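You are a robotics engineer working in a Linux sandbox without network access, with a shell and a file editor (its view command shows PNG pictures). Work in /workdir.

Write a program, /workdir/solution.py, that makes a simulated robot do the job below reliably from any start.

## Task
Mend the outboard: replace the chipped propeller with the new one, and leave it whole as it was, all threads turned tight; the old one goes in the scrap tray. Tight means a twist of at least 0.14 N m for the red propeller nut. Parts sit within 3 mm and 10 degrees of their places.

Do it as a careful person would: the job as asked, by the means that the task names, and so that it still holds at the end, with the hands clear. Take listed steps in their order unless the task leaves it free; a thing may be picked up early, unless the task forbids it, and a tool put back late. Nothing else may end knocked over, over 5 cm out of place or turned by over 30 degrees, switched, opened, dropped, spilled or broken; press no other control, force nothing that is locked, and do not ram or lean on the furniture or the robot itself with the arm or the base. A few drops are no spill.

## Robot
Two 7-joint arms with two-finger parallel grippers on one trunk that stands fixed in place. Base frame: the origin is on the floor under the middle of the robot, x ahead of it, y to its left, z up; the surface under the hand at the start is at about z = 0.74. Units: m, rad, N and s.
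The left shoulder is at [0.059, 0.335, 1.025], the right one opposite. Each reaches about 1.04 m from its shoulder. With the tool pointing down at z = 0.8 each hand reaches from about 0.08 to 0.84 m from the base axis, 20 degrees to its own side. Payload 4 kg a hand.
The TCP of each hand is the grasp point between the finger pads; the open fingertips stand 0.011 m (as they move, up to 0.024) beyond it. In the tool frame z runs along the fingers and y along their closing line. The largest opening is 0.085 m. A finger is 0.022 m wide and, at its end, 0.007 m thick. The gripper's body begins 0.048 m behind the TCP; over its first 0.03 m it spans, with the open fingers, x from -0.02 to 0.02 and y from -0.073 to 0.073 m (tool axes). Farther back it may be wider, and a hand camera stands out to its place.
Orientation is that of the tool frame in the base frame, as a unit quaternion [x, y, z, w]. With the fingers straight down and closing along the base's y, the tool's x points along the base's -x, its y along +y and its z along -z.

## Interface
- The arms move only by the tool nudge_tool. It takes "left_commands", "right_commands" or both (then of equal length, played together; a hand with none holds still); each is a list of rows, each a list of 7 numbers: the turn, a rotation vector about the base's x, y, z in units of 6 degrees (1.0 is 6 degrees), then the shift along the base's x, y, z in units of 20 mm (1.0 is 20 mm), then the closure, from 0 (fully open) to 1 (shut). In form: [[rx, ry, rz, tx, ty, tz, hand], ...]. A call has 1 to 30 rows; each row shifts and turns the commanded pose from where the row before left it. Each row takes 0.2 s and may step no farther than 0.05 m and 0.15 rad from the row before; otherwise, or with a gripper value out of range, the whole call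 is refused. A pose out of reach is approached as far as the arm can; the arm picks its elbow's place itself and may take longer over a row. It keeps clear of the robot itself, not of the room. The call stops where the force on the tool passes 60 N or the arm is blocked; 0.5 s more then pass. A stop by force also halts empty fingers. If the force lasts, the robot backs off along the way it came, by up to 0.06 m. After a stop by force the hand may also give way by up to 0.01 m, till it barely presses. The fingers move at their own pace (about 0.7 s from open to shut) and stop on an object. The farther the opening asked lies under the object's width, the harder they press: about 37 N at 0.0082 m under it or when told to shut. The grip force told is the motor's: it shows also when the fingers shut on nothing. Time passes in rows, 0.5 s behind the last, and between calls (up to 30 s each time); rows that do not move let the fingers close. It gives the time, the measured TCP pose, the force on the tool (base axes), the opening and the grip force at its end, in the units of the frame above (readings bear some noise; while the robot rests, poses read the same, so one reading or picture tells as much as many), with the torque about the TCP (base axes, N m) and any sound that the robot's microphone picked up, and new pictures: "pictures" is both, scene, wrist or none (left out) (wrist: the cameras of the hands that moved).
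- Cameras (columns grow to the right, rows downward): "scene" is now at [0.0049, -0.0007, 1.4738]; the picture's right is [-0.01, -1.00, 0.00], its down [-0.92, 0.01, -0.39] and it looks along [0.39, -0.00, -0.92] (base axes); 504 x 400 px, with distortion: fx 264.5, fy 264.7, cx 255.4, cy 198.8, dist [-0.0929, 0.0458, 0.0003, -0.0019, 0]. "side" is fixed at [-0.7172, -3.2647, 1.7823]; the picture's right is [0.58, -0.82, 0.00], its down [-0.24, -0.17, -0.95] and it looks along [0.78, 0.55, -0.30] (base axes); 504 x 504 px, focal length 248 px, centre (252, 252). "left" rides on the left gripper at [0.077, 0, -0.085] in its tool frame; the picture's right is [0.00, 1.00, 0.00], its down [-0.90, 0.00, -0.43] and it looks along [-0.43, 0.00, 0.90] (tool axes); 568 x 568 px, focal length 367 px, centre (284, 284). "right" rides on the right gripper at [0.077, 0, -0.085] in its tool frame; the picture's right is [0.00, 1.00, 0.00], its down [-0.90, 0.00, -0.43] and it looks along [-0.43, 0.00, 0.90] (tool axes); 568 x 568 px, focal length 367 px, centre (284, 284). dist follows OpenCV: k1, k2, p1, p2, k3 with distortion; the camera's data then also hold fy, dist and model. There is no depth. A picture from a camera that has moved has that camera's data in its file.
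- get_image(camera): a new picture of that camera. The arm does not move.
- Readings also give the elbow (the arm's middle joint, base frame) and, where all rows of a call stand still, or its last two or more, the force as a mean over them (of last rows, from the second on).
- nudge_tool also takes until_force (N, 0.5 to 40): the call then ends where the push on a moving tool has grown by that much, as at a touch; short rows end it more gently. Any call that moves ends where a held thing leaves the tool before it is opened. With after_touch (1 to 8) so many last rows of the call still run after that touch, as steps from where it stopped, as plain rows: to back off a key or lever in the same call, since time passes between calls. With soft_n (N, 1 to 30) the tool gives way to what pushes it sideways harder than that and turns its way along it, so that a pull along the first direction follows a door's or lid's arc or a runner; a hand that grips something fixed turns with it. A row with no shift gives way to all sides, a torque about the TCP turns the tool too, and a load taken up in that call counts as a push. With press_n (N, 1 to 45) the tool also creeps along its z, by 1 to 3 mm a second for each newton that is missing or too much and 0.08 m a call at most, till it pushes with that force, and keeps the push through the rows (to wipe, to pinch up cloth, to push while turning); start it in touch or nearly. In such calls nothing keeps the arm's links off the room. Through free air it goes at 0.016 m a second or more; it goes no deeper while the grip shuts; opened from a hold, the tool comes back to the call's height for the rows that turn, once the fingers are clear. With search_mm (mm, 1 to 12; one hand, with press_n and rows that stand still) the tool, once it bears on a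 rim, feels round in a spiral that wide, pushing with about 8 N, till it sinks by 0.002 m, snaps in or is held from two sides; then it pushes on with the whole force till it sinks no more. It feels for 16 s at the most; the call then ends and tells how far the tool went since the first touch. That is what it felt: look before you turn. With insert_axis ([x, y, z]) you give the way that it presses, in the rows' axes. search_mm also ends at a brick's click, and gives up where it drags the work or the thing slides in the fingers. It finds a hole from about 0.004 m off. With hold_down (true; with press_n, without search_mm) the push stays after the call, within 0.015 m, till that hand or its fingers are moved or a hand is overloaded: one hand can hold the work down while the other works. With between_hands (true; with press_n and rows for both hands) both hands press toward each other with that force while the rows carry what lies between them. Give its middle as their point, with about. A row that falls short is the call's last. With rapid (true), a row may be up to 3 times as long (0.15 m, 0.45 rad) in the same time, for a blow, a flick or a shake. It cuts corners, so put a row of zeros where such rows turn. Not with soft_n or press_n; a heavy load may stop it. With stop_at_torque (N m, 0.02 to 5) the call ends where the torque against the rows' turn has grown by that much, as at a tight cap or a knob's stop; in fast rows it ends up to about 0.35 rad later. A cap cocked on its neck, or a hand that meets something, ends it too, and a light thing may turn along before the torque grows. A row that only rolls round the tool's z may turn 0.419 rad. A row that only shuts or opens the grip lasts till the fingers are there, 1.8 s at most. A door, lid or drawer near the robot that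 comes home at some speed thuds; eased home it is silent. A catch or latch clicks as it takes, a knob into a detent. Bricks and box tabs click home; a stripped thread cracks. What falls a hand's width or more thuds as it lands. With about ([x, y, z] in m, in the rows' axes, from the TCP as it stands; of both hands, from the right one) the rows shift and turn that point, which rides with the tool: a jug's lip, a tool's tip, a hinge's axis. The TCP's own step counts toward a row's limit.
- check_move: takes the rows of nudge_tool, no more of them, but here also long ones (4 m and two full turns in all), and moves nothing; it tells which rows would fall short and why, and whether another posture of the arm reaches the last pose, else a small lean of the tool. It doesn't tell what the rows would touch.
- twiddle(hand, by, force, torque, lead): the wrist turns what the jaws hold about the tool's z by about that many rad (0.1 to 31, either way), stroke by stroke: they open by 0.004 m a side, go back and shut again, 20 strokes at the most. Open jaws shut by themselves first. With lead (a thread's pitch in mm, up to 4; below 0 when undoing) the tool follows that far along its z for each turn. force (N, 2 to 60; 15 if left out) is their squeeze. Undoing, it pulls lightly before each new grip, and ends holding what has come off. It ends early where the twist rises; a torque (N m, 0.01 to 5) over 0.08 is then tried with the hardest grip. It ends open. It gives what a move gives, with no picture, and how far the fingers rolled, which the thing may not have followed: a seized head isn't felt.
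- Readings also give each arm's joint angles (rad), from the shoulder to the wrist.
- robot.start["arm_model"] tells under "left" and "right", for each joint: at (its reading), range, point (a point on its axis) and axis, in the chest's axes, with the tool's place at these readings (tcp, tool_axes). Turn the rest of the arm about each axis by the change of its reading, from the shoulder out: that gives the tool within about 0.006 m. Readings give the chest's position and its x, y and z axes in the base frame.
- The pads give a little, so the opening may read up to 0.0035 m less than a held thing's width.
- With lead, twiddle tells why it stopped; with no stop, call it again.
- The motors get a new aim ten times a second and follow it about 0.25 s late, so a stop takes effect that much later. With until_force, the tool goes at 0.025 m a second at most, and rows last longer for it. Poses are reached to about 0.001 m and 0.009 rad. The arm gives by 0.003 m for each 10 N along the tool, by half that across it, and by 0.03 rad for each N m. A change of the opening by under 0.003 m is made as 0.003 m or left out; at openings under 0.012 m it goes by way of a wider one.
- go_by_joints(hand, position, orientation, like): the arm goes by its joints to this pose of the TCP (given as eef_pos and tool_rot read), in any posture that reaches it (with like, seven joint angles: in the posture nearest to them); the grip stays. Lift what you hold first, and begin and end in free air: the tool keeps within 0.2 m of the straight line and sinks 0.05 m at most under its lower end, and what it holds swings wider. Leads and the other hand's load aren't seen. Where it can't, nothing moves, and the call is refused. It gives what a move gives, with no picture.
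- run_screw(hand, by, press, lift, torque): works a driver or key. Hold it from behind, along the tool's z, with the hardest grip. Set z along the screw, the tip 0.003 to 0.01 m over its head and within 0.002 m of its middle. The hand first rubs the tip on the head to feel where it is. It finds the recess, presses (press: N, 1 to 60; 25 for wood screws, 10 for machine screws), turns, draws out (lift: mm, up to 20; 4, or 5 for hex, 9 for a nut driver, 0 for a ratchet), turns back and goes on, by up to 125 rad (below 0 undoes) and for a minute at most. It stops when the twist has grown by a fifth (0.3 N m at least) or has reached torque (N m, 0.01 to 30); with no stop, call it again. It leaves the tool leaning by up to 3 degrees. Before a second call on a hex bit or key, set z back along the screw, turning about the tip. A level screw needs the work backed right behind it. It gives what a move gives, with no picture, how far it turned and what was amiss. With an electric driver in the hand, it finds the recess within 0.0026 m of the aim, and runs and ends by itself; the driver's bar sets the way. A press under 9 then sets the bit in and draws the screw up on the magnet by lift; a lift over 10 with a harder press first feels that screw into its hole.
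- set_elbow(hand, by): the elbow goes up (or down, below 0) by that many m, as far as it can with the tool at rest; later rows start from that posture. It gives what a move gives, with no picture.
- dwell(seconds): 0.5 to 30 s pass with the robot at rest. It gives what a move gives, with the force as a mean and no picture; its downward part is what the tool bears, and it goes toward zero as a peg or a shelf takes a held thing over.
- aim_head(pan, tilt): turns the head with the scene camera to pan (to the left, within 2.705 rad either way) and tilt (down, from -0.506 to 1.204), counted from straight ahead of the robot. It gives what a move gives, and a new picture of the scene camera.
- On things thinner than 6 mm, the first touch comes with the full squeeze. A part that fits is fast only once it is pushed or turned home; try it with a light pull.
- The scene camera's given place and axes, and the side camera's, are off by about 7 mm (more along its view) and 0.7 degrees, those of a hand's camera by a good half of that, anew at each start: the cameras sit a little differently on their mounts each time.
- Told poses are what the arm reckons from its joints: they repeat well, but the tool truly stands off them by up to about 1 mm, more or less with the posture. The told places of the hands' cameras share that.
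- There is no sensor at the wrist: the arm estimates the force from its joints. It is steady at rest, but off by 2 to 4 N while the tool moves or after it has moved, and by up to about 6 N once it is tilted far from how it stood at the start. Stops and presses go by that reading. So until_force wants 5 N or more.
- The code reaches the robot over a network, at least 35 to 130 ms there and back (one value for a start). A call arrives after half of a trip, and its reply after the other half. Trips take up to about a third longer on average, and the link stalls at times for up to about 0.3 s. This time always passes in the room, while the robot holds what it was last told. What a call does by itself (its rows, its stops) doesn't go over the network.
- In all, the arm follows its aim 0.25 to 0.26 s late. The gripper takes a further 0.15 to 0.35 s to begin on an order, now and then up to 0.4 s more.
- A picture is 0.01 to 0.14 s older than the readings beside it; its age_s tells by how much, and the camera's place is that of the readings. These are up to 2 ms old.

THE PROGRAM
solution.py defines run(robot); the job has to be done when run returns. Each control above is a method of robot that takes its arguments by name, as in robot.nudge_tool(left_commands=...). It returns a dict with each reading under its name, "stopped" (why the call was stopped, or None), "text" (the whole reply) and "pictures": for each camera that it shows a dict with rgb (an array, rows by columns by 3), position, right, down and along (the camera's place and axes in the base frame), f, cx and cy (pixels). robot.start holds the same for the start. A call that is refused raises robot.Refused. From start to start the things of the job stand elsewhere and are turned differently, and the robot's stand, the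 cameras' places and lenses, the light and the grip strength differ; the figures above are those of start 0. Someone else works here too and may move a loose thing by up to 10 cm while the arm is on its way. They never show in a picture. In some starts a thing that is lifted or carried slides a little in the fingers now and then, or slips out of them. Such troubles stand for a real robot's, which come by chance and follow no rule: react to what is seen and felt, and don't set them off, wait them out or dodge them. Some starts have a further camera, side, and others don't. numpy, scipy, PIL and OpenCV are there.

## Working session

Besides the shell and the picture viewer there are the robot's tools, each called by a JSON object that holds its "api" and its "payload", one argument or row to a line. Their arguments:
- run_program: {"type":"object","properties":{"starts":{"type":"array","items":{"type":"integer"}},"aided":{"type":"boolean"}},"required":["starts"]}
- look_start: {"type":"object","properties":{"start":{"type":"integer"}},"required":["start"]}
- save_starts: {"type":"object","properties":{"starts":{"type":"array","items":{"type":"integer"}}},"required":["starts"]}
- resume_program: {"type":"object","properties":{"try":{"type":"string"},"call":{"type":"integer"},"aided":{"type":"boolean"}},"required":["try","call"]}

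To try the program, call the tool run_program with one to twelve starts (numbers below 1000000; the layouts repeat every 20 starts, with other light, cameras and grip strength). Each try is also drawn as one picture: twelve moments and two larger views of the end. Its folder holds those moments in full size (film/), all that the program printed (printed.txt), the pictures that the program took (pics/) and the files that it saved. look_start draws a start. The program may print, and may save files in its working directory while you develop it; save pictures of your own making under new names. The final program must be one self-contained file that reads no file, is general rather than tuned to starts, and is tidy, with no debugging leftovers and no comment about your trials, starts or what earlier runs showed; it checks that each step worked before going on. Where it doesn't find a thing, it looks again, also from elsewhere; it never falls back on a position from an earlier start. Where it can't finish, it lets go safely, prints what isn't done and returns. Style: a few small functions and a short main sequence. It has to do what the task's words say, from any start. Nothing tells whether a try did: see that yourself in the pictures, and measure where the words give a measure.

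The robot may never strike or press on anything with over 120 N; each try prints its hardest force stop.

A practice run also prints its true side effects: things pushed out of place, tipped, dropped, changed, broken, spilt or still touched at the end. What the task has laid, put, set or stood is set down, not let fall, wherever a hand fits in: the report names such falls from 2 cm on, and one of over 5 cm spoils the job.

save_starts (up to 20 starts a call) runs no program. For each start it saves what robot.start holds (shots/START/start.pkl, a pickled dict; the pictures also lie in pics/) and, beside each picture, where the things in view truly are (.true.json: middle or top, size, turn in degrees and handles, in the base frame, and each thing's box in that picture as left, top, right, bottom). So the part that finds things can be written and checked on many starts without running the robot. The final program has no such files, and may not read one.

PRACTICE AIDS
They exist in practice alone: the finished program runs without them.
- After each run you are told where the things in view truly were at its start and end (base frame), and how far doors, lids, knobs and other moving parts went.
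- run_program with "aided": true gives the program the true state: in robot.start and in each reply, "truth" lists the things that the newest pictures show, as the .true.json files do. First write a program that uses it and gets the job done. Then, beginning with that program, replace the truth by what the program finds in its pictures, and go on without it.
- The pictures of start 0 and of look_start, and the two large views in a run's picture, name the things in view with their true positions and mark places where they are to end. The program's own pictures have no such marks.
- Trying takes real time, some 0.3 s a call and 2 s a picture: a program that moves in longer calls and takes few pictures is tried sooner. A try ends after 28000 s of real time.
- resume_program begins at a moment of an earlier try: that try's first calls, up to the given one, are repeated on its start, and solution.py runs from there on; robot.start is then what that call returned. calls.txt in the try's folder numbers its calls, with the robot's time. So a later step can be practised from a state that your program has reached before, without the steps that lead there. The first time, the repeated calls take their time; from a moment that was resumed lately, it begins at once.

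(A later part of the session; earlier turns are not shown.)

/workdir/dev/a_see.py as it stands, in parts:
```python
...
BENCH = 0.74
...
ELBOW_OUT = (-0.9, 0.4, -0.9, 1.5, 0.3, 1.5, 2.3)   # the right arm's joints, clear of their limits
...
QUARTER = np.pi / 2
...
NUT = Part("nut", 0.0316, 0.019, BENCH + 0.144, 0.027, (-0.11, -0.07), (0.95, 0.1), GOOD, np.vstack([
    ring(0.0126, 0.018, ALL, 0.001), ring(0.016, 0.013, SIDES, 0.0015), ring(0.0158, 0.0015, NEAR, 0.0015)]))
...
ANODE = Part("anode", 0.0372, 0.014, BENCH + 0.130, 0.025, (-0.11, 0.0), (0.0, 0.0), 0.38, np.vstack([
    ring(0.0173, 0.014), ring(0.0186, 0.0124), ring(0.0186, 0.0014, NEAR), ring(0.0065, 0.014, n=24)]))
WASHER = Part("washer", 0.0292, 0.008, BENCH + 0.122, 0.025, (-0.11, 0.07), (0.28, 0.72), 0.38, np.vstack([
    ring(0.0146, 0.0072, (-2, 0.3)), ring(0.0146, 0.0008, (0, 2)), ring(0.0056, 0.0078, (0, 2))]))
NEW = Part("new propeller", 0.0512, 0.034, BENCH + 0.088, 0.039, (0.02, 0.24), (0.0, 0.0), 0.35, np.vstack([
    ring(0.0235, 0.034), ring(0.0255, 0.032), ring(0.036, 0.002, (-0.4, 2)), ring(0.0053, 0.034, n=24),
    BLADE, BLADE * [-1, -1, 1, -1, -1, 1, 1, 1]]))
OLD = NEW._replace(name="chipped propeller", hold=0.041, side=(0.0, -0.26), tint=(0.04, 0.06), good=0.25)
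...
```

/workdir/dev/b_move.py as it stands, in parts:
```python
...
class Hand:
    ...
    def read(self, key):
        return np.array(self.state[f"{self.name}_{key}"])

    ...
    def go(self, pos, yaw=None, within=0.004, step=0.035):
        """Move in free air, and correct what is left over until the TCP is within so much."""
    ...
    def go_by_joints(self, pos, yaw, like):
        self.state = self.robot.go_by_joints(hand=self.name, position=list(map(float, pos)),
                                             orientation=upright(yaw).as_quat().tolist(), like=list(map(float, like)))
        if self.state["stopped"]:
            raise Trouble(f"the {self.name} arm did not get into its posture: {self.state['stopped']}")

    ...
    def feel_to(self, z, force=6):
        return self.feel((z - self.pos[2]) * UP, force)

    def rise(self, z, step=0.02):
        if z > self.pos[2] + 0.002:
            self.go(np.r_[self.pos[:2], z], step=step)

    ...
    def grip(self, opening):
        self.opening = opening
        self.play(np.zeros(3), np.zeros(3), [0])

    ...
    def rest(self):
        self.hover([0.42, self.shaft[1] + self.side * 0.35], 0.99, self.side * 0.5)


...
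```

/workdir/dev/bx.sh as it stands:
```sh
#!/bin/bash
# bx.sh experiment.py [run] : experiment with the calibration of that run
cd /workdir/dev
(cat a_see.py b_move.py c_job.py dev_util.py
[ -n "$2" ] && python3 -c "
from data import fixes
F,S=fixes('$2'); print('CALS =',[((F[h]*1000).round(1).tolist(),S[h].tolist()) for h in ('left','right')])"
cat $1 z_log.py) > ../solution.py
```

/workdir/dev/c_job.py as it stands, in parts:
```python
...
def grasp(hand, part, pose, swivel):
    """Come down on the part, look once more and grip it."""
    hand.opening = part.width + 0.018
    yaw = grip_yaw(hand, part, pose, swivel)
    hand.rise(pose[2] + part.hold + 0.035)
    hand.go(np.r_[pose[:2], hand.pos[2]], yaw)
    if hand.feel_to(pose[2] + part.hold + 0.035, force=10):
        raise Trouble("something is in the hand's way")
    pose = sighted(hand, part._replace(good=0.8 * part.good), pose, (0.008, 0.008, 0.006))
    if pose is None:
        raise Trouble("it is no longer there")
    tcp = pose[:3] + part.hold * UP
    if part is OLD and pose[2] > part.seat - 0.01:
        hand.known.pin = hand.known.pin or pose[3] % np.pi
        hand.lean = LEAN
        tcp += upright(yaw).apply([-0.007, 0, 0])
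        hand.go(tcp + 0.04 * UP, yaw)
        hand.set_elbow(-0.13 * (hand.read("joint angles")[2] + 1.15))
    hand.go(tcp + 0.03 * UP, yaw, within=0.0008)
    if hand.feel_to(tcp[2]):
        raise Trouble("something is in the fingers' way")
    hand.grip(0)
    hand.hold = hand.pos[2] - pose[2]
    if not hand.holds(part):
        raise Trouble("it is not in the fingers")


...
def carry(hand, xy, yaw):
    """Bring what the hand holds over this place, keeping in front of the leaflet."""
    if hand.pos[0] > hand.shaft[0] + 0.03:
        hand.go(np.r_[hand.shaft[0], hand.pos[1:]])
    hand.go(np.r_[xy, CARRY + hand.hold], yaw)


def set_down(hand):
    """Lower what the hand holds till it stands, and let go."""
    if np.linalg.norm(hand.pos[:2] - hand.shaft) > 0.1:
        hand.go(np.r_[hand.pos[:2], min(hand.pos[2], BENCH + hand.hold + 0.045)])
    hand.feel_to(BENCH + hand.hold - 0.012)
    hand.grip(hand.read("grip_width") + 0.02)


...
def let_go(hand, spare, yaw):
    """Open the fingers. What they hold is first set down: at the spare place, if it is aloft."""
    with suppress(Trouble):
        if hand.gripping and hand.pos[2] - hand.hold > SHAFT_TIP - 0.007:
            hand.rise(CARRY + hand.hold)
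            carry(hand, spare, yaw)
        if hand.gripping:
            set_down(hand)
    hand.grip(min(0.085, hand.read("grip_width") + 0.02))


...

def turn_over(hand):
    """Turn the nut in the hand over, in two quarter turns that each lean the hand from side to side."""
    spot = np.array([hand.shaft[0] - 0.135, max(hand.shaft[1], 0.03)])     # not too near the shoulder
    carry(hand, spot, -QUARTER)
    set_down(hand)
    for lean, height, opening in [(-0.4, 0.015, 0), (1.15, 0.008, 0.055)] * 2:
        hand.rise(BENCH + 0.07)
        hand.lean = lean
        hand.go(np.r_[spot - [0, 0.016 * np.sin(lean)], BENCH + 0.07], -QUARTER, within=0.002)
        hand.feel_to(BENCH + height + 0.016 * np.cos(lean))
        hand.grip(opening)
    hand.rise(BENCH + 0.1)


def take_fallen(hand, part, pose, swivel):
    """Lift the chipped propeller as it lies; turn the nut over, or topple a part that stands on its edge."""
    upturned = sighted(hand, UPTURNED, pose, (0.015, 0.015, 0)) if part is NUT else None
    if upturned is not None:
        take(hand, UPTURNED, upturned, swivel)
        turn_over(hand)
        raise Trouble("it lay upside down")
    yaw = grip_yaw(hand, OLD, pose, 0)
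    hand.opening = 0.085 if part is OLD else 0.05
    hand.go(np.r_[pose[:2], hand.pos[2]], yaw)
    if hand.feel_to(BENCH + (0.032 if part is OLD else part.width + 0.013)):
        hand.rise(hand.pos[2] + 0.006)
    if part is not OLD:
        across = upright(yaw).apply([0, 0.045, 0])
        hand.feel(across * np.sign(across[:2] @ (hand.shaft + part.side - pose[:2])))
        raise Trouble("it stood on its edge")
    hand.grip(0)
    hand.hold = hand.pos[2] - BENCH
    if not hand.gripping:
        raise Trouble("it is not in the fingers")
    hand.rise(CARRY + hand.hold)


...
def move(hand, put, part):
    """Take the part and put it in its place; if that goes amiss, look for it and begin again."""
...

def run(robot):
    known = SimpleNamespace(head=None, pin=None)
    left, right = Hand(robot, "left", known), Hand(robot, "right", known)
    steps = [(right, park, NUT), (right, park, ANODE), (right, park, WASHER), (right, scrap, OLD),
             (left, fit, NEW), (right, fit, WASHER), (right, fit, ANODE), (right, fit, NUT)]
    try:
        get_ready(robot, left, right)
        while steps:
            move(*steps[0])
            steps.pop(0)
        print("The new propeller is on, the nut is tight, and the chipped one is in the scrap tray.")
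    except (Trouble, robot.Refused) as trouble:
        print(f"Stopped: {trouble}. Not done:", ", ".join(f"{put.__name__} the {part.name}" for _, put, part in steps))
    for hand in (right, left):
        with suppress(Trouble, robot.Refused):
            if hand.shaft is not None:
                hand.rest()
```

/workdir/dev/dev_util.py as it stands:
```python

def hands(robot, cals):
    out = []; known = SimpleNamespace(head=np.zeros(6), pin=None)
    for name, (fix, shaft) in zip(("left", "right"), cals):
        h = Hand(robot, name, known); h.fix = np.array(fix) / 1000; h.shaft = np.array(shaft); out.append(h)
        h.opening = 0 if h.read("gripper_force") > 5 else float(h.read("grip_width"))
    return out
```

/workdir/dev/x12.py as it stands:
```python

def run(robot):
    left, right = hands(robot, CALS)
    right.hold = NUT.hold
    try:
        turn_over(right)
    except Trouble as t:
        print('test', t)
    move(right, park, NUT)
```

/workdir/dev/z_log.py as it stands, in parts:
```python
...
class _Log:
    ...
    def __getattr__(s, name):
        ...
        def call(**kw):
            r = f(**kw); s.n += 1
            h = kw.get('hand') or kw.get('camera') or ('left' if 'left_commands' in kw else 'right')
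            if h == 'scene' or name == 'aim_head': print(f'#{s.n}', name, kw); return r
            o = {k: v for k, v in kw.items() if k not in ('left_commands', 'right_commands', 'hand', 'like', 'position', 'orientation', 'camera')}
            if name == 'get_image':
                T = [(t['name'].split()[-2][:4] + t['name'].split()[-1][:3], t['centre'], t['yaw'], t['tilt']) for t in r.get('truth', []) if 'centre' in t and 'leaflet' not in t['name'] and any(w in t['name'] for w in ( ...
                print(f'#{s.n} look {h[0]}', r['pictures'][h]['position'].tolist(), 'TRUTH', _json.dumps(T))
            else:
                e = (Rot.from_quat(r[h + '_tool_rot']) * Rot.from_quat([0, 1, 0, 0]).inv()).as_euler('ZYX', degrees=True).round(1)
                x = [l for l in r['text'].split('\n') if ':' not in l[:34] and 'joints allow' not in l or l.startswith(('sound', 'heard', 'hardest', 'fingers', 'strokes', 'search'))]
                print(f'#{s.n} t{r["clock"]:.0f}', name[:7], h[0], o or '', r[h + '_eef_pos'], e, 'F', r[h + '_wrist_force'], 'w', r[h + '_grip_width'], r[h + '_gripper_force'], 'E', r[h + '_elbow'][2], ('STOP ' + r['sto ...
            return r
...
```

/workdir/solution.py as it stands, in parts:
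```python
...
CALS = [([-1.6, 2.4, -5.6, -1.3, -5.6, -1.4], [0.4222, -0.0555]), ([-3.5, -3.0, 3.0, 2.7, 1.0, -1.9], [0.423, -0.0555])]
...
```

```bash
cd /workdir && r=$(ls -d runs/*_start300 | tail -1); grep -vE "locate| look " $r/log.txt | sed 's/STOP stopped in row/STOP/; s/the force on the tool.*//; s/nudge_t r//' | grep -E "^[A-Za-z]|   |-2[23]\.| 6[56]\.|reach|left the" | cut -c1-190 | head -70
```

```text
#1 t323   [0.2891, 0.03, 0.9361] [-90.1  -0.1  -0.1] F [-0.1, 0.2, -0.2] w 0.0315 41.7 E 1.4029  
#2 t325   [0.2882, 0.0305, 0.8117] [-90.   -0.1  -0.2] F [2.1, 0.1, 1.8] w 0.0315 41.8 E 1.3591  
#4 t332   [0.2885, 0.0307, 0.7659] [-90.1  -0.1  -0.1] F [0.1, 0.2, 1.7] w 0.052 0.0 E 1.3358  
#5 t333   [0.2886, 0.0299, 0.8101] [-90.1   0.    0. ] F [-0.5, 0.8, -0.3] w 0.052 0.1 E 1.359  
#6 t335   [0.2875, 0.0371, 0.8103] [-89.8 -22.9  -0.1] F [-0.5, -0.4, -0.4] w 0.052 0.1 E 1.3002  
#7 t339  {'until_force': 6} [0.2885, 0.0363, 0.7701] [-89.8 -23.   -0. ] F [2.0, 0.3, 1.3] w 0.052 0.1 E 1.2781  
#8 t341   [0.2885, 0.0363, 0.7703] [-89.8 -23.   -0. ] F [1.9, 0.2, 1.5] w 0.032 42.0 E 1.2781  
#9 t342   [0.2881, 0.0371, 0.8098] [-89.8 -22.9  -0.1] F [1.0, 1.0, -1.7] w 0.032 41.8 E 1.3  
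#10 t346   [0.2885, 0.0148, 0.8101] [-90.   66.1   0.3] F [-2.8, -3.5, 5.9] w 0.0315 41.9 E 1.1729  
#11 t352  {'until_force': 6} [0.288, 0.0153, 0.7624] [-89.4  66.5   0.8] F [-2.2, -3.5, 5.0] w 0.0315 41.7 E 1.1109 STOP 27 (right hand): 
#12 t353   [0.2881, 0.0153, 0.7624] [-90.7  66.   -0.4] F [-0.5, -3.6, 5.5] w 0.0553 0.1 E 1.115  
#13 t355   [0.2874, 0.0147, 0.8104] [-90.5  65.9   0.2] F [-1.3, -4.7, 4.0] w 0.0553 0.0 E 1.1711  
#14 t359   [0.2885, 0.0373, 0.8102] [-89.7 -22.8  -0.5] F [-1.8, 0.1, -1.1] w 0.0553 0.1 E 1.305  
#15 t363  {'until_force': 6} [0.2888, 0.0364, 0.7701] [-89.7 -22.8  -0.5] F [-0.4, 2.2, -0.2] w 0.0553 0.1 E 1.2829  
#16 t365   [0.2887, 0.0364, 0.7703] [-89.7 -22.8  -0.5] F [-0.4, 2.2, -0.2] w 0.0345 41.4 E 1.2829  
#17 t367   [0.2885, 0.0368, 0.8103] [-89.9 -23.3   0.1] F [-1.2, 0.0, -0.8] w 0.0345 42.0 E 1.304  
#18 t370   [0.2888, 0.0142, 0.8099] [-90.   66.1   0. ] F [-1.2, -4.4, 5.3] w 0.0345 41.4 E 1.1571  
#19 t377  {'until_force': 6} [0.2885, 0.0152, 0.7595] [-90.   66.1   0. ] F [-0.4, -4.8, 6.1] w 0.0345 41.2 E 1.096 STOP 28 (right hand): 
#20 t378   [0.2885, 0.0152, 0.7595] [-89.9  66.1  -0.1] F [0.0, -4.5, 5.9] w 0.0548 0.1 E 1.096  
#21 t380   [0.2881, 0.0146, 0.8395] [-90.   66.1   0. ] F [-0.5, -4.9, 3.3] w 0.0548 0.1 E 1.1931  
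#22 t382   [0.2885, 0.015, 0.94] [-90.2  65.8  -0.1] F [-1.0, -5.5, 3.7] w 0.0548 0.1 E 1.298  
#23 t385   [0.2885, 0.0146, 0.94] [-90.    0.   -0.2] F [1.2, -0.4, 0.6] w 0.0848 0.0 E 1.371  
#24 t389   [0.4238, -0.0545, 0.9399] [-0.3  0.   0. ] F [-2.2, 0.2, 1.6] w 0.0848 0.1 E 1.2728  
   on_shaft nut 0.2 tcp [ 0.8 -1.  65.1] z 0.8748 yaw -18.0 tilt 0.0 col False (0.97, -0.4) err []
#26 t392   [0.4223, -0.0563, 0.9403] [-45.6  -0.2   0.1] F [0.8, -1.5, 1.3] w 0.0848 0.0 E 1.3119  
   on_shaft nut 0.2 tcp [ 0.3  1.  63.5] z 0.8768 yaw 79.0 tilt 0.0 col False (0.98, -0.16) err []
#28 t394   [0.4224, -0.0561, 0.9497] [-45.6  -0.2   0.1] F [-1.2, 1.2, 1.4] w 0.0848 0.0 E 1.316  
#29 t397   [0.4231, -0.0556, 0.9497] [-0.1  0.3  0.1] F [-0.6, -0.5, -1.5] w 0.0848 0.1 E 1.2769  
#31 t401   [0.4737, -0.1053, 0.95] [ 0.  -0.1 -0.2] F [-0.3, -0.9, -1.1] w 0.0848 0.0 E 1.2649  
#33 t406   [0.4732, 0.0448, 0.9501] [-0.1  0.   0.1] F [0.3, -0.4, 0.4] w 0.0848 0.2 E 1.2448  
#35 t411   [0.3025, -0.1062, 0.9501] [0.  0.  0.1] F [-0.7, 1.1, 0.6] w 0.0848 0.1 E 1.3169  
#37 t416   [0.3022, 0.0446, 0.9497] [0. 0. 0.] F [-0.5, -0.9, -1.7] w 0.0848 0.1 E 1.2981  
#39 t422   [0.4739, -0.2552, 0.9501] [ 0.3  0.  -0.2] F [-0.7, -0.5, 0.2] w 0.0848 0.1 E 1.257  
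#41 t427   [0.3023, -0.2555, 0.95] [-0.1  0.1 -0. ] F [0.2, 0.4, 0.4] w 0.0848 0.1 E 1.3098  
#43 t432   [0.4736, -0.4056, 0.9496] [-0.1  0.1  0.1] F [-2.5, 1.0, 1.2] w 0.0848 0.1 E 1.22  
#45 t438   [0.303, -0.4055, 0.9507] [-0.1 -0.3 -0.1] F [0.4, 0.9, -0.2] w 0.0848 0.1 E 1.2471  
#47 t444   [0.4225, -0.0553, 0.9497] [ 0.5 -0.   0.1] F [-1.8, 1.1, 1.1] w 0.0848 0.1 E 1.291  
#49 t446   [0.2964, 0.0242, 0.9508] [-0.1  0.   0.1] F [-0.6, 1.7, -0.7] w 0.0848 0.0 E 1.317  
   patch [0.296 0.025 0.74  1.571 0.    0.   ] [0.288      0.0275     0.74       1.57079633 0.         0.        ]
   take_fallen nut 0.65 tcp [  6.4   3.1 210.8] z 0.74 yaw 51.0 tilt 0.0 col True (0.07, -0.86) err []
#52 t448   [0.2903, 0.028, 0.95] [-8.7  0.   0.1] F [-0.1, -1.8, 1.0] w 0.05 0.1 E 1.326  
   grasp nut 0.58 tcp [-0.8 -0.8 64.8] z 0.7385 yaw -7.0 tilt 0.0 col True (0.07, -1.27) err []
#55 t457   [0.2893, 0.0271, 0.7968] [-8.7  0.   0. ] F [-1.1, -0.6, 1.5] w 0.05 0.0 E 1.2579  
#57 t462   [0.2896, 0.0275, 0.7674] [-8.7  0.   0.1] F [0.8, 0.1, 2.9] w 0.0312 41.9 E 1.2429  
#58 t465   [0.2898, 0.0271, 0.9356] [-8.7 -0.1 -0.3] F [0.6, 0.7, -1.2] w 0.0312 42.4 E 1.321  
#59 t469   [0.2881, 0.0305, 0.9364] [-90.2   0.3  -0.2] F [0.2, -0.3, -2.0] w 0.0312 41.7 E 1.3759  
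#60 t470   [0.2874, 0.0301, 0.8124] [-90.2  -0.2   0.2] F [-0.2, -0.8, 0.1] w 0.0312 42.0 E 1.328  
#61 t476  {'until_force': 6} [0.288, 0.0302, 0.7674] [-90.2  -0.2   0.2] F [-1.5, -0.9, 2.3] w 0.0312 42.0 E 1.306 STOP 25 (right hand): 
#62 t477   [0.288, 0.0301, 0.7673] [-90.2  -0.2   0.2] F [-1.9, -0.3, 0.3] w 0.0515 0.1 E 1.306  
#63 t479   [0.2876, 0.0295, 0.8104] [-90.2  -0.   -0.2] F [0.3, 1.3, 0.7] w 0.0515 0.1 E 1.3281  
#64 t480   [0.2881, 0.0365, 0.8099] [-89.8 -22.6  -0.1] F [0.8, -0.6, -0.4] w 0.0515 0.0 E 1.2711  
#65 t485  {'until_force': 6} [0.2883, 0.0368, 0.7702] [-89.8 -22.6  -0.1] F [0.9, 0.6, -0.7] w 0.0515 0.1 E 1.2471  
#66 t487   [0.2882, 0.0368, 0.7701] [-89.8 -22.6  -0.1] F [0.8, 0.6, -0.6] w 0.03 41.6 E 1.2471  
#67 t488   [0.2884, 0.0371, 0.8095] [-89.8 -23.   -0. ] F [-0.1, 0.2, -2.6] w 0.03 42.1 E 1.269  
#68 t493   [0.2881, 0.0156, 0.8102] [-90.4  65.5  -0.2] F [-2.5, -5.9, 4.6] w 0.03 41.9 E 1.2131  
#69 t498  {'until_force': 6} [0.2884, 0.0158, 0.7642] [-89.9  65.9   0.2] F [-0.5, -5.6, 5.3] w 0.03 41.7 E 1.1519 STOP 26 (right hand): 
#70 t500   [0.2884, 0.0147, 0.7643] [-91.   65.9  -0.9] F [-1.5, -4.4, 5.3] w 0.0553 0.0 E 1.1519  
#71 t501   [0.2883, 0.0151, 0.8104] [-91.   65.8   0.1] F [-0.6, -4.1, 4.7] w 0.0553 0.0 E 1.208  
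#72 t505   [0.2881, 0.0366, 0.8096] [-89.8 -22.9  -0.6] F [0.6, 0.2, 0.3] w 0.0553 0.0 E 1.2901  
#73 t510  {'until_force': 6} [0.2882, 0.0364, 0.7699] [-89.8 -22.9  -0.6] F [0.5, 1.2, 0.2] w 0.0553 0.0 E 1.269  
#74 t511   [0.2883, 0.0364, 0.7699] [-89.8 -22.9  -0.6] F [0.4, 1.3, 0.1] w 0.0345 41.6 E 1.2691  
#75 t512   [0.2879, 0.0361, 0.81] [-90.2 -22.9  -0.1] F [0.2, 0.8, 1.2] w 0.0345 42.1 E 1.292  
#76 t516   [0.2882, 0.015, 0.8096] [-89.6  65.8   0.4] F [-0.3, -3.7, 5.2] w 0.0345 41.6 E 1.1871  
#77 t522  {'until_force': 6} [0.2883, 0.0157, 0.7598] [-89.6  65.8   0.4] F [-1.7, -4.8, 5.4] w 0.0345 41.9 E 1.1238 STOP 28 (right hand): 
#78 t524   [0.2883, 0.0157, 0.7598] [-89.6  65.8   0.4] F [-2.3, -4.7, 5.3] w 0.0548 0.1 E 1.1238  
#79 t526   [0.2879, 0.0153, 0.8395] [-89.3  65.7   0.1] F [-1.2, -4.3, 4.1] w 0.0548 0.0 E 1.225  
The nut: it lay upside down.
#80 t527   [0.288, 0.0153, 0.8395] [-89.3  65.7   0.1] F [-1.2, -4.3, 4.1] w 0.0747 0.1 E 1.225  
#81 t529   [0.2882, 0.0147, 0.9498] [-89.3  66.1   0.4] F [-2.6, -5.6, 3.4] w 0.0747 0.1 E 1.3471  
#82 t534   [0.2885, 0.0153, 0.9507] [-89.4   0.   -0.3] F [1.4, 1.1, 0.5] w 0.0848 0.1 E 1.4198  
```

```bash
cd /workdir && r=runs/066_start300; grep -n "" $r/log.txt | sed -n '92,165p' | sed 's/STOP stopped in row/STOP/; s/the force on the tool.*//; s/nudge_t r//; s/TRUTH.*\["propnut/["propnut/; s/right hand out of reach, approached as far as the arm can//' | cut -c1-250
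```

```text
92:#78 t524   [0.2883, 0.0157, 0.7598] [-89.6  65.8   0.4] F [-2.3, -4.7, 5.3] w 0.0548 0.1 E 1.1238  
93:#79 t526   [0.2879, 0.0153, 0.8395] [-89.3  65.7   0.1] F [-1.2, -4.3, 4.1] w 0.0548 0.0 E 1.225  
94:The nut: it lay upside down.
95:#80 t527   [0.288, 0.0153, 0.8395] [-89.3  65.7   0.1] F [-1.2, -4.3, 4.1] w 0.0747 0.1 E 1.225  
96:#81 t529   [0.2882, 0.0147, 0.9498] [-89.3  66.1   0.4] F [-2.6, -5.6, 3.4] w 0.0747 0.1 E 1.3471  
97:#82 t534   [0.2885, 0.0153, 0.9507] [-89.4   0.   -0.3] F [1.4, 1.1, 0.5] w 0.0848 0.1 E 1.4198  
98:#83 t540   [0.288, 0.0153, 0.9503] [82.9 -0.2 -0.3] F [1.0, 0.3, -0.5] w 0.0848 0.1 E 1.4199  
99:#84 t545   [0.2878, 0.0153, 0.9503] [-132.8   -0.1   -0. ] F [-0.9, 0.7, 0.7] w 0.0848 0.0 E 1.42  [': row 19 (row 19: joint 5, 7 at its end (1 is at the shoulder); short by 0.0 m and 0.14 rad)']
100:#85 t545   [0.2878, 0.0153, 0.9503] [-132.8   -0.1   -0. ] F [-0.9, 0.7, 0.8] w 0.0848 0.0 E 1.42  [': row 1 (row 1: joint 5, 7 at its end (1 is at the shoulder); short by 0.0 m and 0.105 rad)']
101:#86 t546   [0.2864, 0.0165, 0.9501] [-132.8   -0.1   -0. ] F [-1.0, 0.8, 1.2] w 0.0848 0.2 E 1.4201  [': row 2 (row 2: joint 5, 7 at its end (1 is at the shoulder); short by 0.002 m and 0.052 rad)']
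102:#87 t547   [0.2848, 0.0178, 0.9504] [-132.4   -0.1   -0. ] F [0.4, -0.6, 0.1] w 0.0848 0.0 E 1.4201  [': row 2 (row 2: joint 5, 7 at its end (1 is at the shoulder); short by 0.002 m and 0.052 rad)']
103:#88 t548   [0.2835, 0.019, 0.9503] [-132.4   -0.1   -0. ] F [1.7, -0.8, 0.3] w 0.0848 0.0 E 1.4199  [': row 3 (row 3: joint 5, 7 at its end (1 is at the shoulder); short by 0.0 m and 0.07 rad)']
104:#89 t550   [0.2815, 0.0201, 0.9503] [-131.8    0.2    0.2] F [-0.1, 0.6, 0.2] w 0.0848 0.0 E 1.42  [': row 3 (row 3: joint 5, 7 at its end (1 is at the shoulder); short by 0.0 m and 0.07 rad)']
105:#90 look r [0.3328, 0.0769, 1.0356] ["propnut", [0.289, 0.033, 0.749], -98.0, 0], ["chippro", [0.423, -0.055, 0.845], -90.0, 0], ["scratra", [0.423, -0.317, 0.755], -90.0, 0]]
106:   locate nut 0.57 tcp [ 12.6  -2.9 210.3] z 0.74 yaw -8.0 tilt 0.0 col True (0.08, -0.71) err ([-0.3, -1.6, 0.5], 'yaw', -98.0, 'tilt', 0)
107:#91 t554   [0.2803, 0.0214, 0.9502] [-131.3    0.2    0.2] F [-1.2, 0.6, -0.5] w 0.05 0.1 E 1.4199  [': row 2 (row 2: joint 5, 7 at its end (1 is at the shoulder); short by 0.002 m and 0.052 rad)']
108:#92 t555   [0.2783, 0.0225, 0.9514] [-131.3    0.3    0.1] F [-0.7, -0.3, 0.7] w 0.05 0.1 E 1.42  [': row 2 (row 2: joint 5, 7 at its end (1 is at the shoulder); short by 0.002 m and 0.052 rad)']
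109:#93 t556   [0.2772, 0.0245, 0.9512] [-131.     0.3    0.1] F [1.4, -0.4, -1.3] w 0.05 0.1 E 1.42  [': row 2 (row 2: joint 5, 7 at its end (1 is at the shoulder); short by 0.002 m and 0.052 rad)']
110:#94 t557   [0.2752, 0.0254, 0.9511] [-131.     0.3    0.1] F [1.0, 1.4, 0.1] w 0.05 0.0 E 1.42  [': row 2 (row 2: joint 5, 7 at its end (1 is at the shoulder); short by 0.002 m and 0.052 rad)']
111:#95 t558   [0.2731, 0.0263, 0.9513] [-130.5    0.2    0.2] F [0.8, 0.7, 3.0] w 0.05 0.1 E 1.42  [': row 2 (row 2: joint 5, 7 at its end (1 is at the shoulder); short by 0.002 m and 0.052 rad)']
112:The nut: the right hand did not get to [0.289 0.031 0.95 ]: None.
113:#96 t559   [0.2731, 0.0263, 0.9513] [-130.5    0.3    0.1] F [0.8, 0.7, 3.1] w 0.07 0.1 E 1.42  
114:#97 t561   [0.2719, 0.0278, 0.9512] [-130.1    0.4    0.4] F [-1.3, 0.2, -0.9] w 0.0848 0.1 E 1.42  [': row 3 (row 3: joint 5, 7 at its end (1 is at the shoulder); short by 0.0 m and 0.07 rad)']
115:#98 t562   [0.27, 0.0286, 0.9512] [-129.6    0.4    0.5] F [1.6, -0.2, -0.2] w 0.0848 0.1 E 1.42  [': row 3 (row 3: joint 5, 7 at its end (1 is at the shoulder); short by 0.0 m and 0.07 rad)']
116:#99 t563   [0.2686, 0.0303, 0.9511] [-129.6    0.4    0.5] F [2.3, -0.1, 1.1] w 0.0848 0.1 E 1.42  [': row 3 (row 3: joint 5, 7 at its end (1 is at the shoulder); short by 0.0 m and 0.07 rad)']
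117:#100 t564   [0.2676, 0.031, 0.951] [-129.1    0.4    0.5] F [1.4, -0.1, -0.4] w 0.0848 0.0 E 1.42  [': row 3 (row 3: joint 5, 7 at its end (1 is at the shoulder); short by 0.0 m and 0.07 rad)']
118:#101 t565   [0.2652, 0.0321, 0.9522] [-129.1    0.4    0.5] F [3.5, 0.7, 0.4] w 0.0848 0.0 E 1.4199  [': row 2 (row 2: joint 5, 7 at its end (1 is at the shoulder); short by 0.002 m and 0.052 rad)']
119:#102 look r [0.3133, 0.0913, 1.0377] ["propnut", [0.289, 0.033, 0.749], -98.0, 0], ["chippro", [0.423, -0.055, 0.845], -90.0, 0], ["scratra", [0.423, -0.317, 0.755], -90.0, 0]]
120:   locate nut 0.59 tcp [ 12.5  17.6 212.4] z 0.74 yaw 52.0 tilt 0.0 col True (0.09, -0.69) err ([0.1, -2.1, 0.5], 'yaw', -98.0, 'tilt', 0)
121:#103 t569   [0.2644, 0.033, 0.9522] [-128.6    0.4    0.5] F [-0.5, -2.4, 0.8] w 0.05 0.0 E 1.4199  [': row 2 (row 2: joint 5, 7 at its end (1 is at the shoulder); short by 0.002 m and 0.087 rad)']
122:#104 t570   [0.2632, 0.0329, 0.952] [-128.6    0.4    0.5] F [0.8, -1.4, 2.5] w 0.05 0.1 E 1.4201  [': row 2 (row 2: joint 5, 7 at its end (1 is at the shoulder); short by 0.002 m and 0.087 rad)']
123:#105 t571   [0.2635, 0.0339, 0.951] [-128.6    0.4    0.5] F [-0.2, -0.7, -0.2] w 0.05 0.1 E 1.419  [': row 2 (row 2: joint 5, 7 at its end (1 is at the shoulder); short by 0.002 m and 0.087 rad)']
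124:#106 t572   [0.2622, 0.0346, 0.9513] [-128.6    0.1    0.2] F [2.2, -0.1, 2.9] w 0.05 0.1 E 1.419  [': row 2 (row 2: joint 5, 7 at its end (1 is at the shoulder); short by 0.002 m and 0.087 rad)']
125:#107 t573   [0.2616, 0.0347, 0.9511] [-128.3    0.3   -0.1] F [0.8, -0.2, -0.6] w 0.05 0.1 E 1.4199  [': row 2 (row 2: joint 5, 7 at its end (1 is at the shoulder); short by 0.002 m and 0.087 rad)']
126:The nut: the right hand did not get to [0.289 0.031 0.952]: None.
127:#108 t574   [0.2616, 0.0348, 0.9511] [-128.3    0.3   -0.1] F [0.7, -0.1, -0.6] w 0.07 0.0 E 1.4199  
128:#109 t575   [0.2599, 0.0361, 0.9515] [-128.3    0.3   -0.1] F [0.2, -1.8, -0.6] w 0.0848 0.0 E 1.42  [': row 2 (row 2: joint 5, 7 at its end (1 is at the shoulder); short by 0.002 m and 0.052 rad)']
129:#110 t576   [0.2579, 0.037, 0.9513] [-127.8    0.3   -0.1] F [0.9, 0.4, -0.4] w 0.0848 0.1 E 1.42  [': row 2 (row 2: joint 5, 7 at its end (1 is at the shoulder); short by 0.002 m and 0.052 rad)']
130:#111 t577   [0.2567, 0.0385, 0.9514] [-127.3    0.3   -0.1] F [1.3, -1.2, 0.6] w 0.0848 0.1 E 1.42  [': row 2 (row 2: joint 5, 7 at its end (1 is at the shoulder); short by 0.002 m and 0.052 rad)']
131:#112 t578   [0.2542, 0.0392, 0.9518] [-127.3    0.3   -0.1] F [-0.3, 0.4, 0.8] w 0.0848 0.1 E 1.4199  [': row 2 (row 2: joint 5, 7 at its end (1 is at the shoulder); short by 0.002 m and 0.052 rad)']
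132:#113 t579   [0.2523, 0.0402, 0.9521] [-126.8    0.6    0.3] F [-0.2, 0.9, 0.1] w 0.0848 0.0 E 1.42  [': row 2 (row 2: joint 5, 7 at its end (1 is at the shoulder); short by 0.002 m and 0.052 rad)']
133:#114 look r [0.2981, 0.101, 1.0377] ["propnut", [0.289, 0.033, 0.749], -98.0, 0], ["chippro", [0.423, -0.055, 0.845], -90.0, 0], ["scratra", [0.423, -0.317, 0.755], -90.0, 0]]
134:   locate nut 0.59 tcp [ 12.   33.7 212.4] z 0.74 yaw -69.0 tilt 0.0 col True (0.09, -0.69) err ([-0.2, -2.2, 0.5], 'yaw', -98.0, 'tilt', 0)
135:#115 t589   [0.2891, 0.0309, 0.9521] [51.1  0.2  0.5] F [0.9, -0.4, -0.5] w 0.05 0.1 E 1.392  
136:#116 t590   [0.2891, 0.031, 0.9523] [51.2  0.3  0.5] F [0.9, -0.4, -0.5] w 0.05 0.0 E 1.392  
137:#117 t596  {'until_force': 10} [0.289, 0.0314, 0.8021] [51.1  0.3  0.5] F [0.7, 0.3, 0.9] w 0.05 0.0 E 1.336  
138:#118 look r [0.2422, -0.0292, 0.8872] ["propnut", [0.289, 0.033, 0.749], -98.0, 0], ["chippro", [0.423, -0.055, 0.845], -90.0, 0], ["scratra", [0.423, -0.317, 0.755], -90.0, 0]]
139:   grasp nut 0.59 tcp [-0.9 -0.3 62.2] z 0.7399 yaw -69.0 tilt 0.0 col True (0.06, -0.83) err ([0.2, -1.0, 0.4], 'yaw', -98.0, 'tilt', 0)
140:#119 t604   [0.2892, 0.0312, 0.7997] [-133.3    0.2    0.6] F [-0.2, -1.1, 2.2] w 0.05 0.2 E 1.3041  
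141:#120 t605   [0.2891, 0.0315, 0.7993] [-161.2    0.2    0.6] F [-0.3, 0.2, 0.9] w 0.05 0.1 E 1.2989  [": row 4 (row 4: the arm would meet the robot's body; short by 0.0 m and 0.07 rad)"]
142:#121 t607   [0.2893, 0.0311, 0.7998] [-164.7    0.2    0.6] F [-1.6, -0.3, -0.4] w 0.05 0.1 E 1.3009  [": row 4 (row 4: the arm would meet the robot's body; short by 0.0 m and 0.087 rad)"]
143:#122 t608   [0.2893, 0.0312, 0.7999] [-164.7    0.2    0.6] F [-1.5, -0.3, -0.4] w 0.05 0.2 E 1.3009  [": row 3 (row 3: the arm would meet the robot's body; short by 0.0 m and 0.07 rad)"]
144:#123 t609   [0.2893, 0.0312, 0.7999] [-164.7    0.2    0.6] F [-1.6, -0.2, -0.4] w 0.05 0.0 E 1.3009  [": row 3 (row 3: the arm would meet the robot's body; short by 0.0 m and 0.07 rad)"]
145:#124 t610   [0.2893, 0.0312, 0.7999] [-164.7    0.2    0.6] F [-1.6, -0.3, -0.4] w 0.05 0.0 E 1.3009  [": row 3 (row 3: the arm would meet the robot's body; short by 0.0 m and 0.07 rad)"]
146:The nut: the right hand did not get to [0.289 0.032 0.797]: None.
147:#125 t611   [0.2893, 0.0312, 0.7999] [-164.7    0.2    0.6] F [-1.5, -0.2, -0.4] w 0.07 0.0 E 1.3009  
148:#126 t612   [0.2893, 0.0312, 0.7999] [-164.7    0.2    0.6] F [-1.6, -0.2, -0.5] w 0.07 0.0 E 1.3009  [": row 1 (row 1: the arm would meet the robot's body; short by 0.004 m and 0.0 rad)"]
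149:#127 t613   [0.2893, 0.0312, 0.7999] [-164.7    0.2    0.6] F [-1.6, -0.2, -0.4] w 0.07 0.1 E 1.3009  [": row 1 (row 1: the arm would meet the robot's body; short by 0.004 m and 0.0 rad)"]
150:#128 t614   [0.2893, 0.0312, 0.7999] [-164.7    0.2    0.6] F [-1.6, -0.2, -0.5] w 0.07 0.1 E 1.3009  [": row 1 (row 1: the arm would meet the robot's body; short by 0.004 m and 0.0 rad)"]
151:#129 t614   [0.2893, 0.0312, 0.7999] [-164.7    0.2    0.6] F [-1.6, -0.2, -0.5] w 0.07 0.0 E 1.3009  [": row 1 (row 1: the arm would meet the robot's body; short by 0.004 m and 0.0 rad)"]
152:#130 t615   [0.2893, 0.0312, 0.7999] [-164.7    0.2    0.6] F [-1.6, -0.3, -0.4] w 0.07 0.1 E 1.3009  [": row 1 (row 1: the arm would meet the robot's body; short by 0.004 m and 0.0 rad)"]
153:#131 look r [0.3635, 0.0517, 0.885] ["propnut", [0.289, 0.033, 0.749], -98.0, 0], ["chippro", [0.423, -0.055, 0.845], -90.0, 0], ["scratra", [0.423, -0.317, 0.755], -90.0, 0]]
154:   locate nut 0.59 tcp [-0.2 -1.3 59.9] z 0.74 yaw -69.0 tilt 0.0 col True (0.08, -1.02) err ([0.1, -1.2, 0.5], 'yaw', -98.0, 'tilt', 0)
155:#132 t620   [0.289, 0.0313, 0.8018] [-164.7    0.2    0. ] F [0.4, 0.4, 0.2] w 0.05 0.0 E 1.3039  
156:#133 t625   [0.2893, 0.0314, 0.8018] [-9.8 -0.1  0.1] F [-0.8, 0.0, 0.7] w 0.05 0.1 E 1.3601  
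157:#134 t626  {'until_force': 10} [0.2893, 0.0314, 0.8017] [-9.8 -0.1  0. ] F [-0.8, 0.0, 0.6] w 0.05 0.1 E 1.3601  
158:#135 look r [0.2141, 0.044, 0.8865] ["propnut", [0.289, 0.033, 0.749], -98.0, 0], ["chippro", [0.423, -0.055, 0.845], -90.0, 0], ["scratra", [0.423, -0.317, 0.755], -90.0, 0]]
159:   grasp nut 0.55 tcp [ 0.   0.4 62.2] z 0.7395 yaw -68.0 tilt 0.0 col True (0.07, -1.1) err ([0.5, -1.2, 0.0], 'yaw', -98.0, 'tilt', 0)
160:#136 t628   [0.2895, 0.0317, 0.7969] [-9.3 -0.1  0. ] F [1.7, 0.1, 1.2] w 0.05 0.0 E 1.3569  
161:#137 t632  {'until_force': 6} [0.289, 0.0318, 0.7669] [-9.3  0.   0. ] F [0.3, -1.1, 0.7] w 0.05 0.2 E 1.341  
162:#138 t634   [0.289, 0.0319, 0.7673] [-9.3 -0.1  0. ] F [0.7, -0.5, 0.1] w 0.0315 41.4 E 1.341  
163:#139 t637   [0.2894, 0.0317, 0.9368] [-9.3  0.   0. ] F [0.1, 0.0, -0.2] w 0.0315 28.6 E 1.4079  
164:#140 t643   [0.3001, -0.046, 0.9357] [175.3   0.2  -0. ] F [-0.9, 1.1, 0.8] w 0.0312 28.5 E 1.4289  
165:#141 t645   [0.3012, -0.0622, 0.9361] [-141.8    0.3   -0. ] F [0.3, 0.8, -0.5] w 0.0312 28.6 E 1.4319  [': row 6 (row 6: joint 5, 7 at its end (1 is at the shoulder); short by 0.004 m and 0.105 rad)']
```

View /workdir/runs/066_start300/film.png

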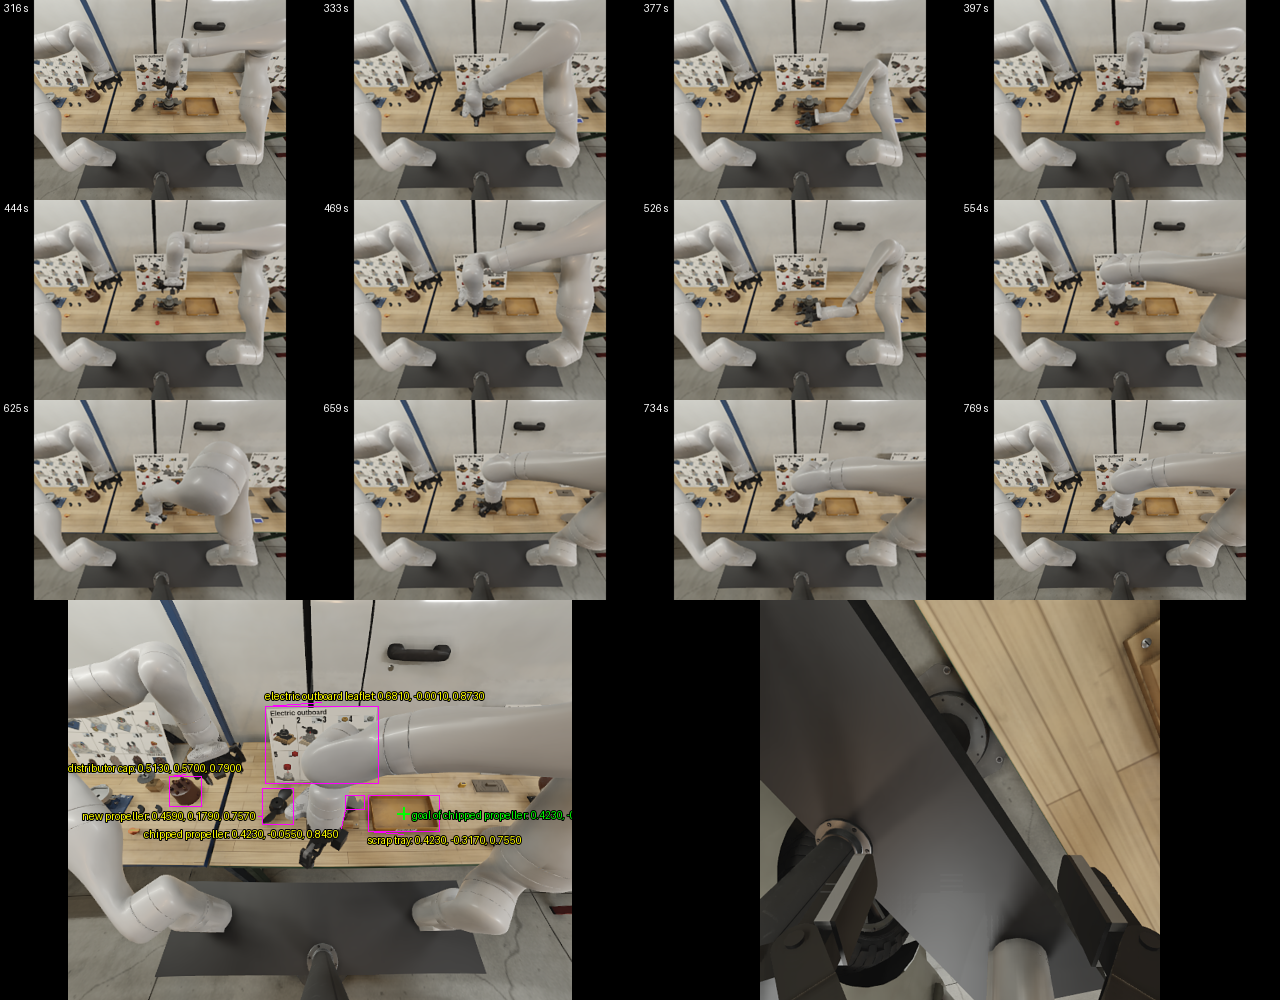

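```bash
cd /workdir/dev && python3 - <<'EOF'
s = open('c_job.py').read()
i, j = s.index('def turn_over'), s.index('def take_fallen')
s = s[:i] + '''def turn_over(hand):
    """Turn the nut in the hand over, in two quarter turns that each lean the hand from side to side."""
    spot = np.array([hand.shaft[0] - 0.135, max(hand.shaft[1], 0.03)])     # not too near the shoulder
    carry(hand, spot, -QUARTER)
    set_down(hand)
    try:
        for lean, height, opening in [(-0.4, 0.015, 0), (1.15, 0.008, 0.055)] * 2:
            hand.rise(BENCH + 0.07)
            hand.lean = lean
            hand.go(np.r_[spot - [0, 0.016 * np.sin(lean)], BENCH + 0.07], within=0.002)
            hand.feel_to(BENCH + height + 0.016 * np.cos(lean))
            hand.grip(opening)
    finally:        # so far a lean may have flipped the wrist
        hand.rise(BENCH + 0.15)
        hand.lean = 0.0
        hand.go(np.r_[spot, 1.06])
        hand.go_by_joints(hand.pos, 0, ELBOW_OUT)


''' + s[j:]
a = '''            carry(hand, spare, yaw)
        if hand.gripping:
            set_down(hand)
'''
assert a in s
s = s.replace(a, '''            carry(hand, spare, yaw)
    with suppress(Trouble):
        if hand.gripping:
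            set_down(hand)
''')
open('c_job.py', 'w').write(s)
z = open('z_log.py').read()
if "joint angles" not in z:
    z = z.replace("""'E', r[h + '_elbow'][2],""", """'E', r[h + '_elbow'][2], 'q', np.round(r[h + '_joint angles'], 1)[[2, 4, 5, 6]].tolist(),""")
open('z_log.py', 'w').write(z)
EOF
./bx.sh x12.py 061_start300
```

```text
(no output)
```

{"api": "resume_program", "payload": {
  "try": "061_start300",
  "call": 64,
  "aided": true
}}

```text
start 300: the program ran to its end; ended at 575 s after 99 calls; force stops 0; side effects: none; picture: runs/067_start300/film.png
truly, at the start (base frame, m): new propeller middle [0.459, 0.179, 0.757], turned 160.0 degrees; zinc anode middle [0.423, -0.055, 0.877], turned -90.0 degrees; red propeller nut middle [0.423, -0.055, 0.893], turned -90.0 degrees; chipped propeller middle [0.423, -0.055, 0.845], turned -90.0 degrees; scrap tray top [0.423, -0.317, 0.743], turned 90.0 degrees; scrap tray middle [0.423, -0.317, 0.755], turned -90.0 degrees
truly, at the end (base frame, m): new propeller middle [0.459, 0.179, 0.757], turned 160.0 degrees; zinc anode middle [0.423, -0.055, 0.877], turned -90.0 degrees; red propeller nut middle [0.314, -0.125, 0.749], turned -90.0 degrees; chipped propeller middle [0.423, -0.055, 0.845], turned -90.0 degrees; scrap tray top [0.423, -0.317, 0.743], turned 90.0 degrees; scrap tray middle [0.423, -0.317, 0.755], turned -90.0 degrees; distributor cap middle [0.513, 0.57, 0.79], turned -90.0 degrees; electric outboard leaflet middle [0.681, -0.001, 0.873], turned -87.0 degrees
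The nut: it lay upside down.
```

```bash
cd /workdir && r=$(ls -d runs/*_start300 | tail -1); grep -vE "locate| look " $r/log.txt | sed 's/STOP stopped in row/STOP/; s/the force on the tool.*//; s/nudge_t r//; s/F \[[^]]*\]//' | grep -E -A1 "^[A-Za-z]|go_by| 6[56]\..*E|reach|left the" | cut -c1-170 | grep -v "^--" | head -60
```

```text
#10 t346   [0.288, 0.0146, 0.8101] [-90.2  66.2  -0.1]  w 0.032 41.7 E 1.169 q [-0.6, 1.0, -0.8, 0.8]  
#11 t352  {'until_force': 6} [0.288, 0.0153, 0.7641] [-90.   66.1   0. ]  w 0.032 42.1 E 1.113 q [-0.5, 1.0, -0.8, 0.8] STOP 26 (right hand): 
#12 t353   [0.288, 0.0153, 0.7641] [-90.   66.1   0. ]  w 0.0553 0.1 E 1.113 q [-0.5, 1.0, -0.8, 0.8]  
#13 t354   [0.2874, 0.0147, 0.8097] [-90.   66.1   0. ]  w 0.0553 0.0 E 1.168 q [-0.6, 0.9, -0.8, 0.8]  
#14 t358   [0.2883, 0.037, 0.8101] [-89.9 -23.4  -0.3]  w 0.0553 0.0 E 1.3031 q [-0.3, 0.4, 1.2, 0.2]  
#18 t370   [0.2873, 0.0149, 0.8105] [-90.4  66.   -0.7]  w 0.0345 41.6 E 1.157 q [-0.6, 0.9, -0.7, 0.8]  
#19 t376  {'until_force': 6} [0.2874, 0.0155, 0.7596] [-90.   66.3  -0.3]  w 0.0345 41.9 E 1.0939 q [-0.5, 0.9, -0.8, 0.9] STOP 28 (right hand): 
#20 t377   [0.2874, 0.0155, 0.7597] [-89.7  65.8  -0. ]  w 0.0548 0.1 E 1.0981 q [-0.5, 0.9, -0.8, 0.9]  
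#21 t380   [0.2879, 0.0153, 0.8896] [-89.7  65.8  -0. ]  w 0.0548 0.1 E 1.2521 q [-0.8, 0.9, -0.6, 0.6]  
#22 t383   [0.2869, 0.0294, 1.0601] [-89.8   0.3   0. ]  w 0.0548 0.1 E 1.404 q [-1.1, 0.4, 1.4, 0.2]  
#23 t388 go_by_j r  [0.2874, 0.029, 1.0597] [-0.2  0.2 -0.2]  w 0.0548 0.1 E 1.359 q [-1.4, 0.7, 1.6, 1.5]  
#24 t390   [0.4221, -0.0551, 0.94] [ 0.5 -0.2  0.3]  w 0.0848 0.0 E 1.3009 q [-1.4, 0.9, 1.4, 1.7]  
#68 t493   [0.2884, 0.0152, 0.81] [-89.9  66.1   0.5]  w 0.03 41.7 E 1.1991 q [-0.3, 1.0, -1.0, 0.6]  
#69 t499  {'until_force': 6} [0.289, 0.0154, 0.7638] [-89.9  66.1   0.5]  w 0.03 41.5 E 1.1389 q [-0.3, 1.1, -1.0, 0.7] STOP 26 (right hand): 
#70 t500   [0.289, 0.0154, 0.7638] [-89.9  66.1   0.5]  w 0.0553 0.0 E 1.1389 q [-0.3, 1.1, -1.0, 0.7]  
#71 t501   [0.288, 0.0151, 0.8103] [-89.4  65.6   0.5]  w 0.0553 0.0 E 1.2011 q [-0.4, 1.0, -1.0, 0.6]  
#72 t505   [0.2879, 0.036, 0.8096] [-89.7 -22.8  -0.1]  w 0.0553 0.1 E 1.2982 q [-0.4, 0.5, 1.3, 0.1]  
#76 t517   [0.2885, 0.0155, 0.8102] [-89.5  65.6   0.6]  w 0.0348 41.5 E 1.1799 q [-0.5, 1.0, -0.9, 0.7]  
#77 t523  {'until_force': 6} [0.2882, 0.0157, 0.7598] [-89.5  65.6   0.5]  w 0.0348 41.4 E 1.1181 q [-0.4, 1.0, -0.9, 0.8] STOP 28 (right hand): 
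#78 t524   [0.2882, 0.0157, 0.7598] [-89.5  65.6   0.5]  w 0.0553 0.1 E 1.118 q [-0.4, 1.0, -0.9, 0.8]  
#79 t527   [0.2884, 0.0153, 0.8897] [-90.3  66.   -0.8]  w 0.0553 0.1 E 1.2739 q [-0.7, 1.0, -0.7, 0.5]  
#80 t531   [0.2881, 0.0304, 1.0598] [-90.2   0.1  -0.4]  w 0.0553 0.0 E 1.39 q [-1.2, 0.5, 1.5, 0.1]  
#81 t536 go_by_j r  [0.2883, 0.0299, 1.0602] [-0.1  0.1 -0. ]  w 0.0553 0.0 E 1.362 q [-1.4, 0.6, 1.6, 1.5]  
The nut: it lay upside down.
#82 t537   [0.2882, 0.0299, 1.0601] [-0.1  0.1 -0. ]  w 0.0752 0.1 E 1.362 q [-1.4, 0.6, 1.6, 1.5]  
```

```bash
cd /workdir/dev && python3 - <<'EOF'
s = open('c_job.py').read()
f = s[s.index('def turn_over'):s.index('def take_fallen')].replace('def turn_over', 'def on_edge').replace('] * 2:', ']:')
open('x13.py', 'w').write('\n\n' + f + '''
def run(robot):
    left, right = hands(robot, CALS)
    left.under_cord = True
    right.known.head = HEAD
    right.hold = NUT.hold
    try:
        on_edge(right)
    except Trouble as t:
        print('test', t)
    for step in [(right, park, NUT), (right, park, ANODE), (right, park, WASHER), (right, scrap, OLD),
             (left, fit, NEW), (right, fit, WASHER), (right, fit, ANODE), (right, fit, NUT)]:
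        move(*step)
    right.rest()
    print('Done.')
HEAD = np.zeros(6)
''')
EOF
for s in 305 309; do grep -h "come off its thread" -A2 ../runs/061_start$s/log.txt | cut -c1-60 | head -3; done; ./bx.sh x13.py 061_start305
```

```text
#61 t309 twiddle r {'by': -25, 'force': 30, 'lead': -1.5, 't
#62 t310 nudge_t r {'until_force': 12} [0.4228, -0.0043, 0.9
#63 t311 nudge_t r  [0.4226, -0.0045, 0.9355] [68.7  0.1  0.
#61 t317 twiddle r {'by': -25, 'force': 30, 'lead': -1.5, 't
#62 t318 nudge_t r {'until_force': 12} [0.473, 0.0453, 0.920
#63 t319 nudge_t r  [0.4725, 0.0453, 0.9364] [49.8 -0.1 -0. 
```

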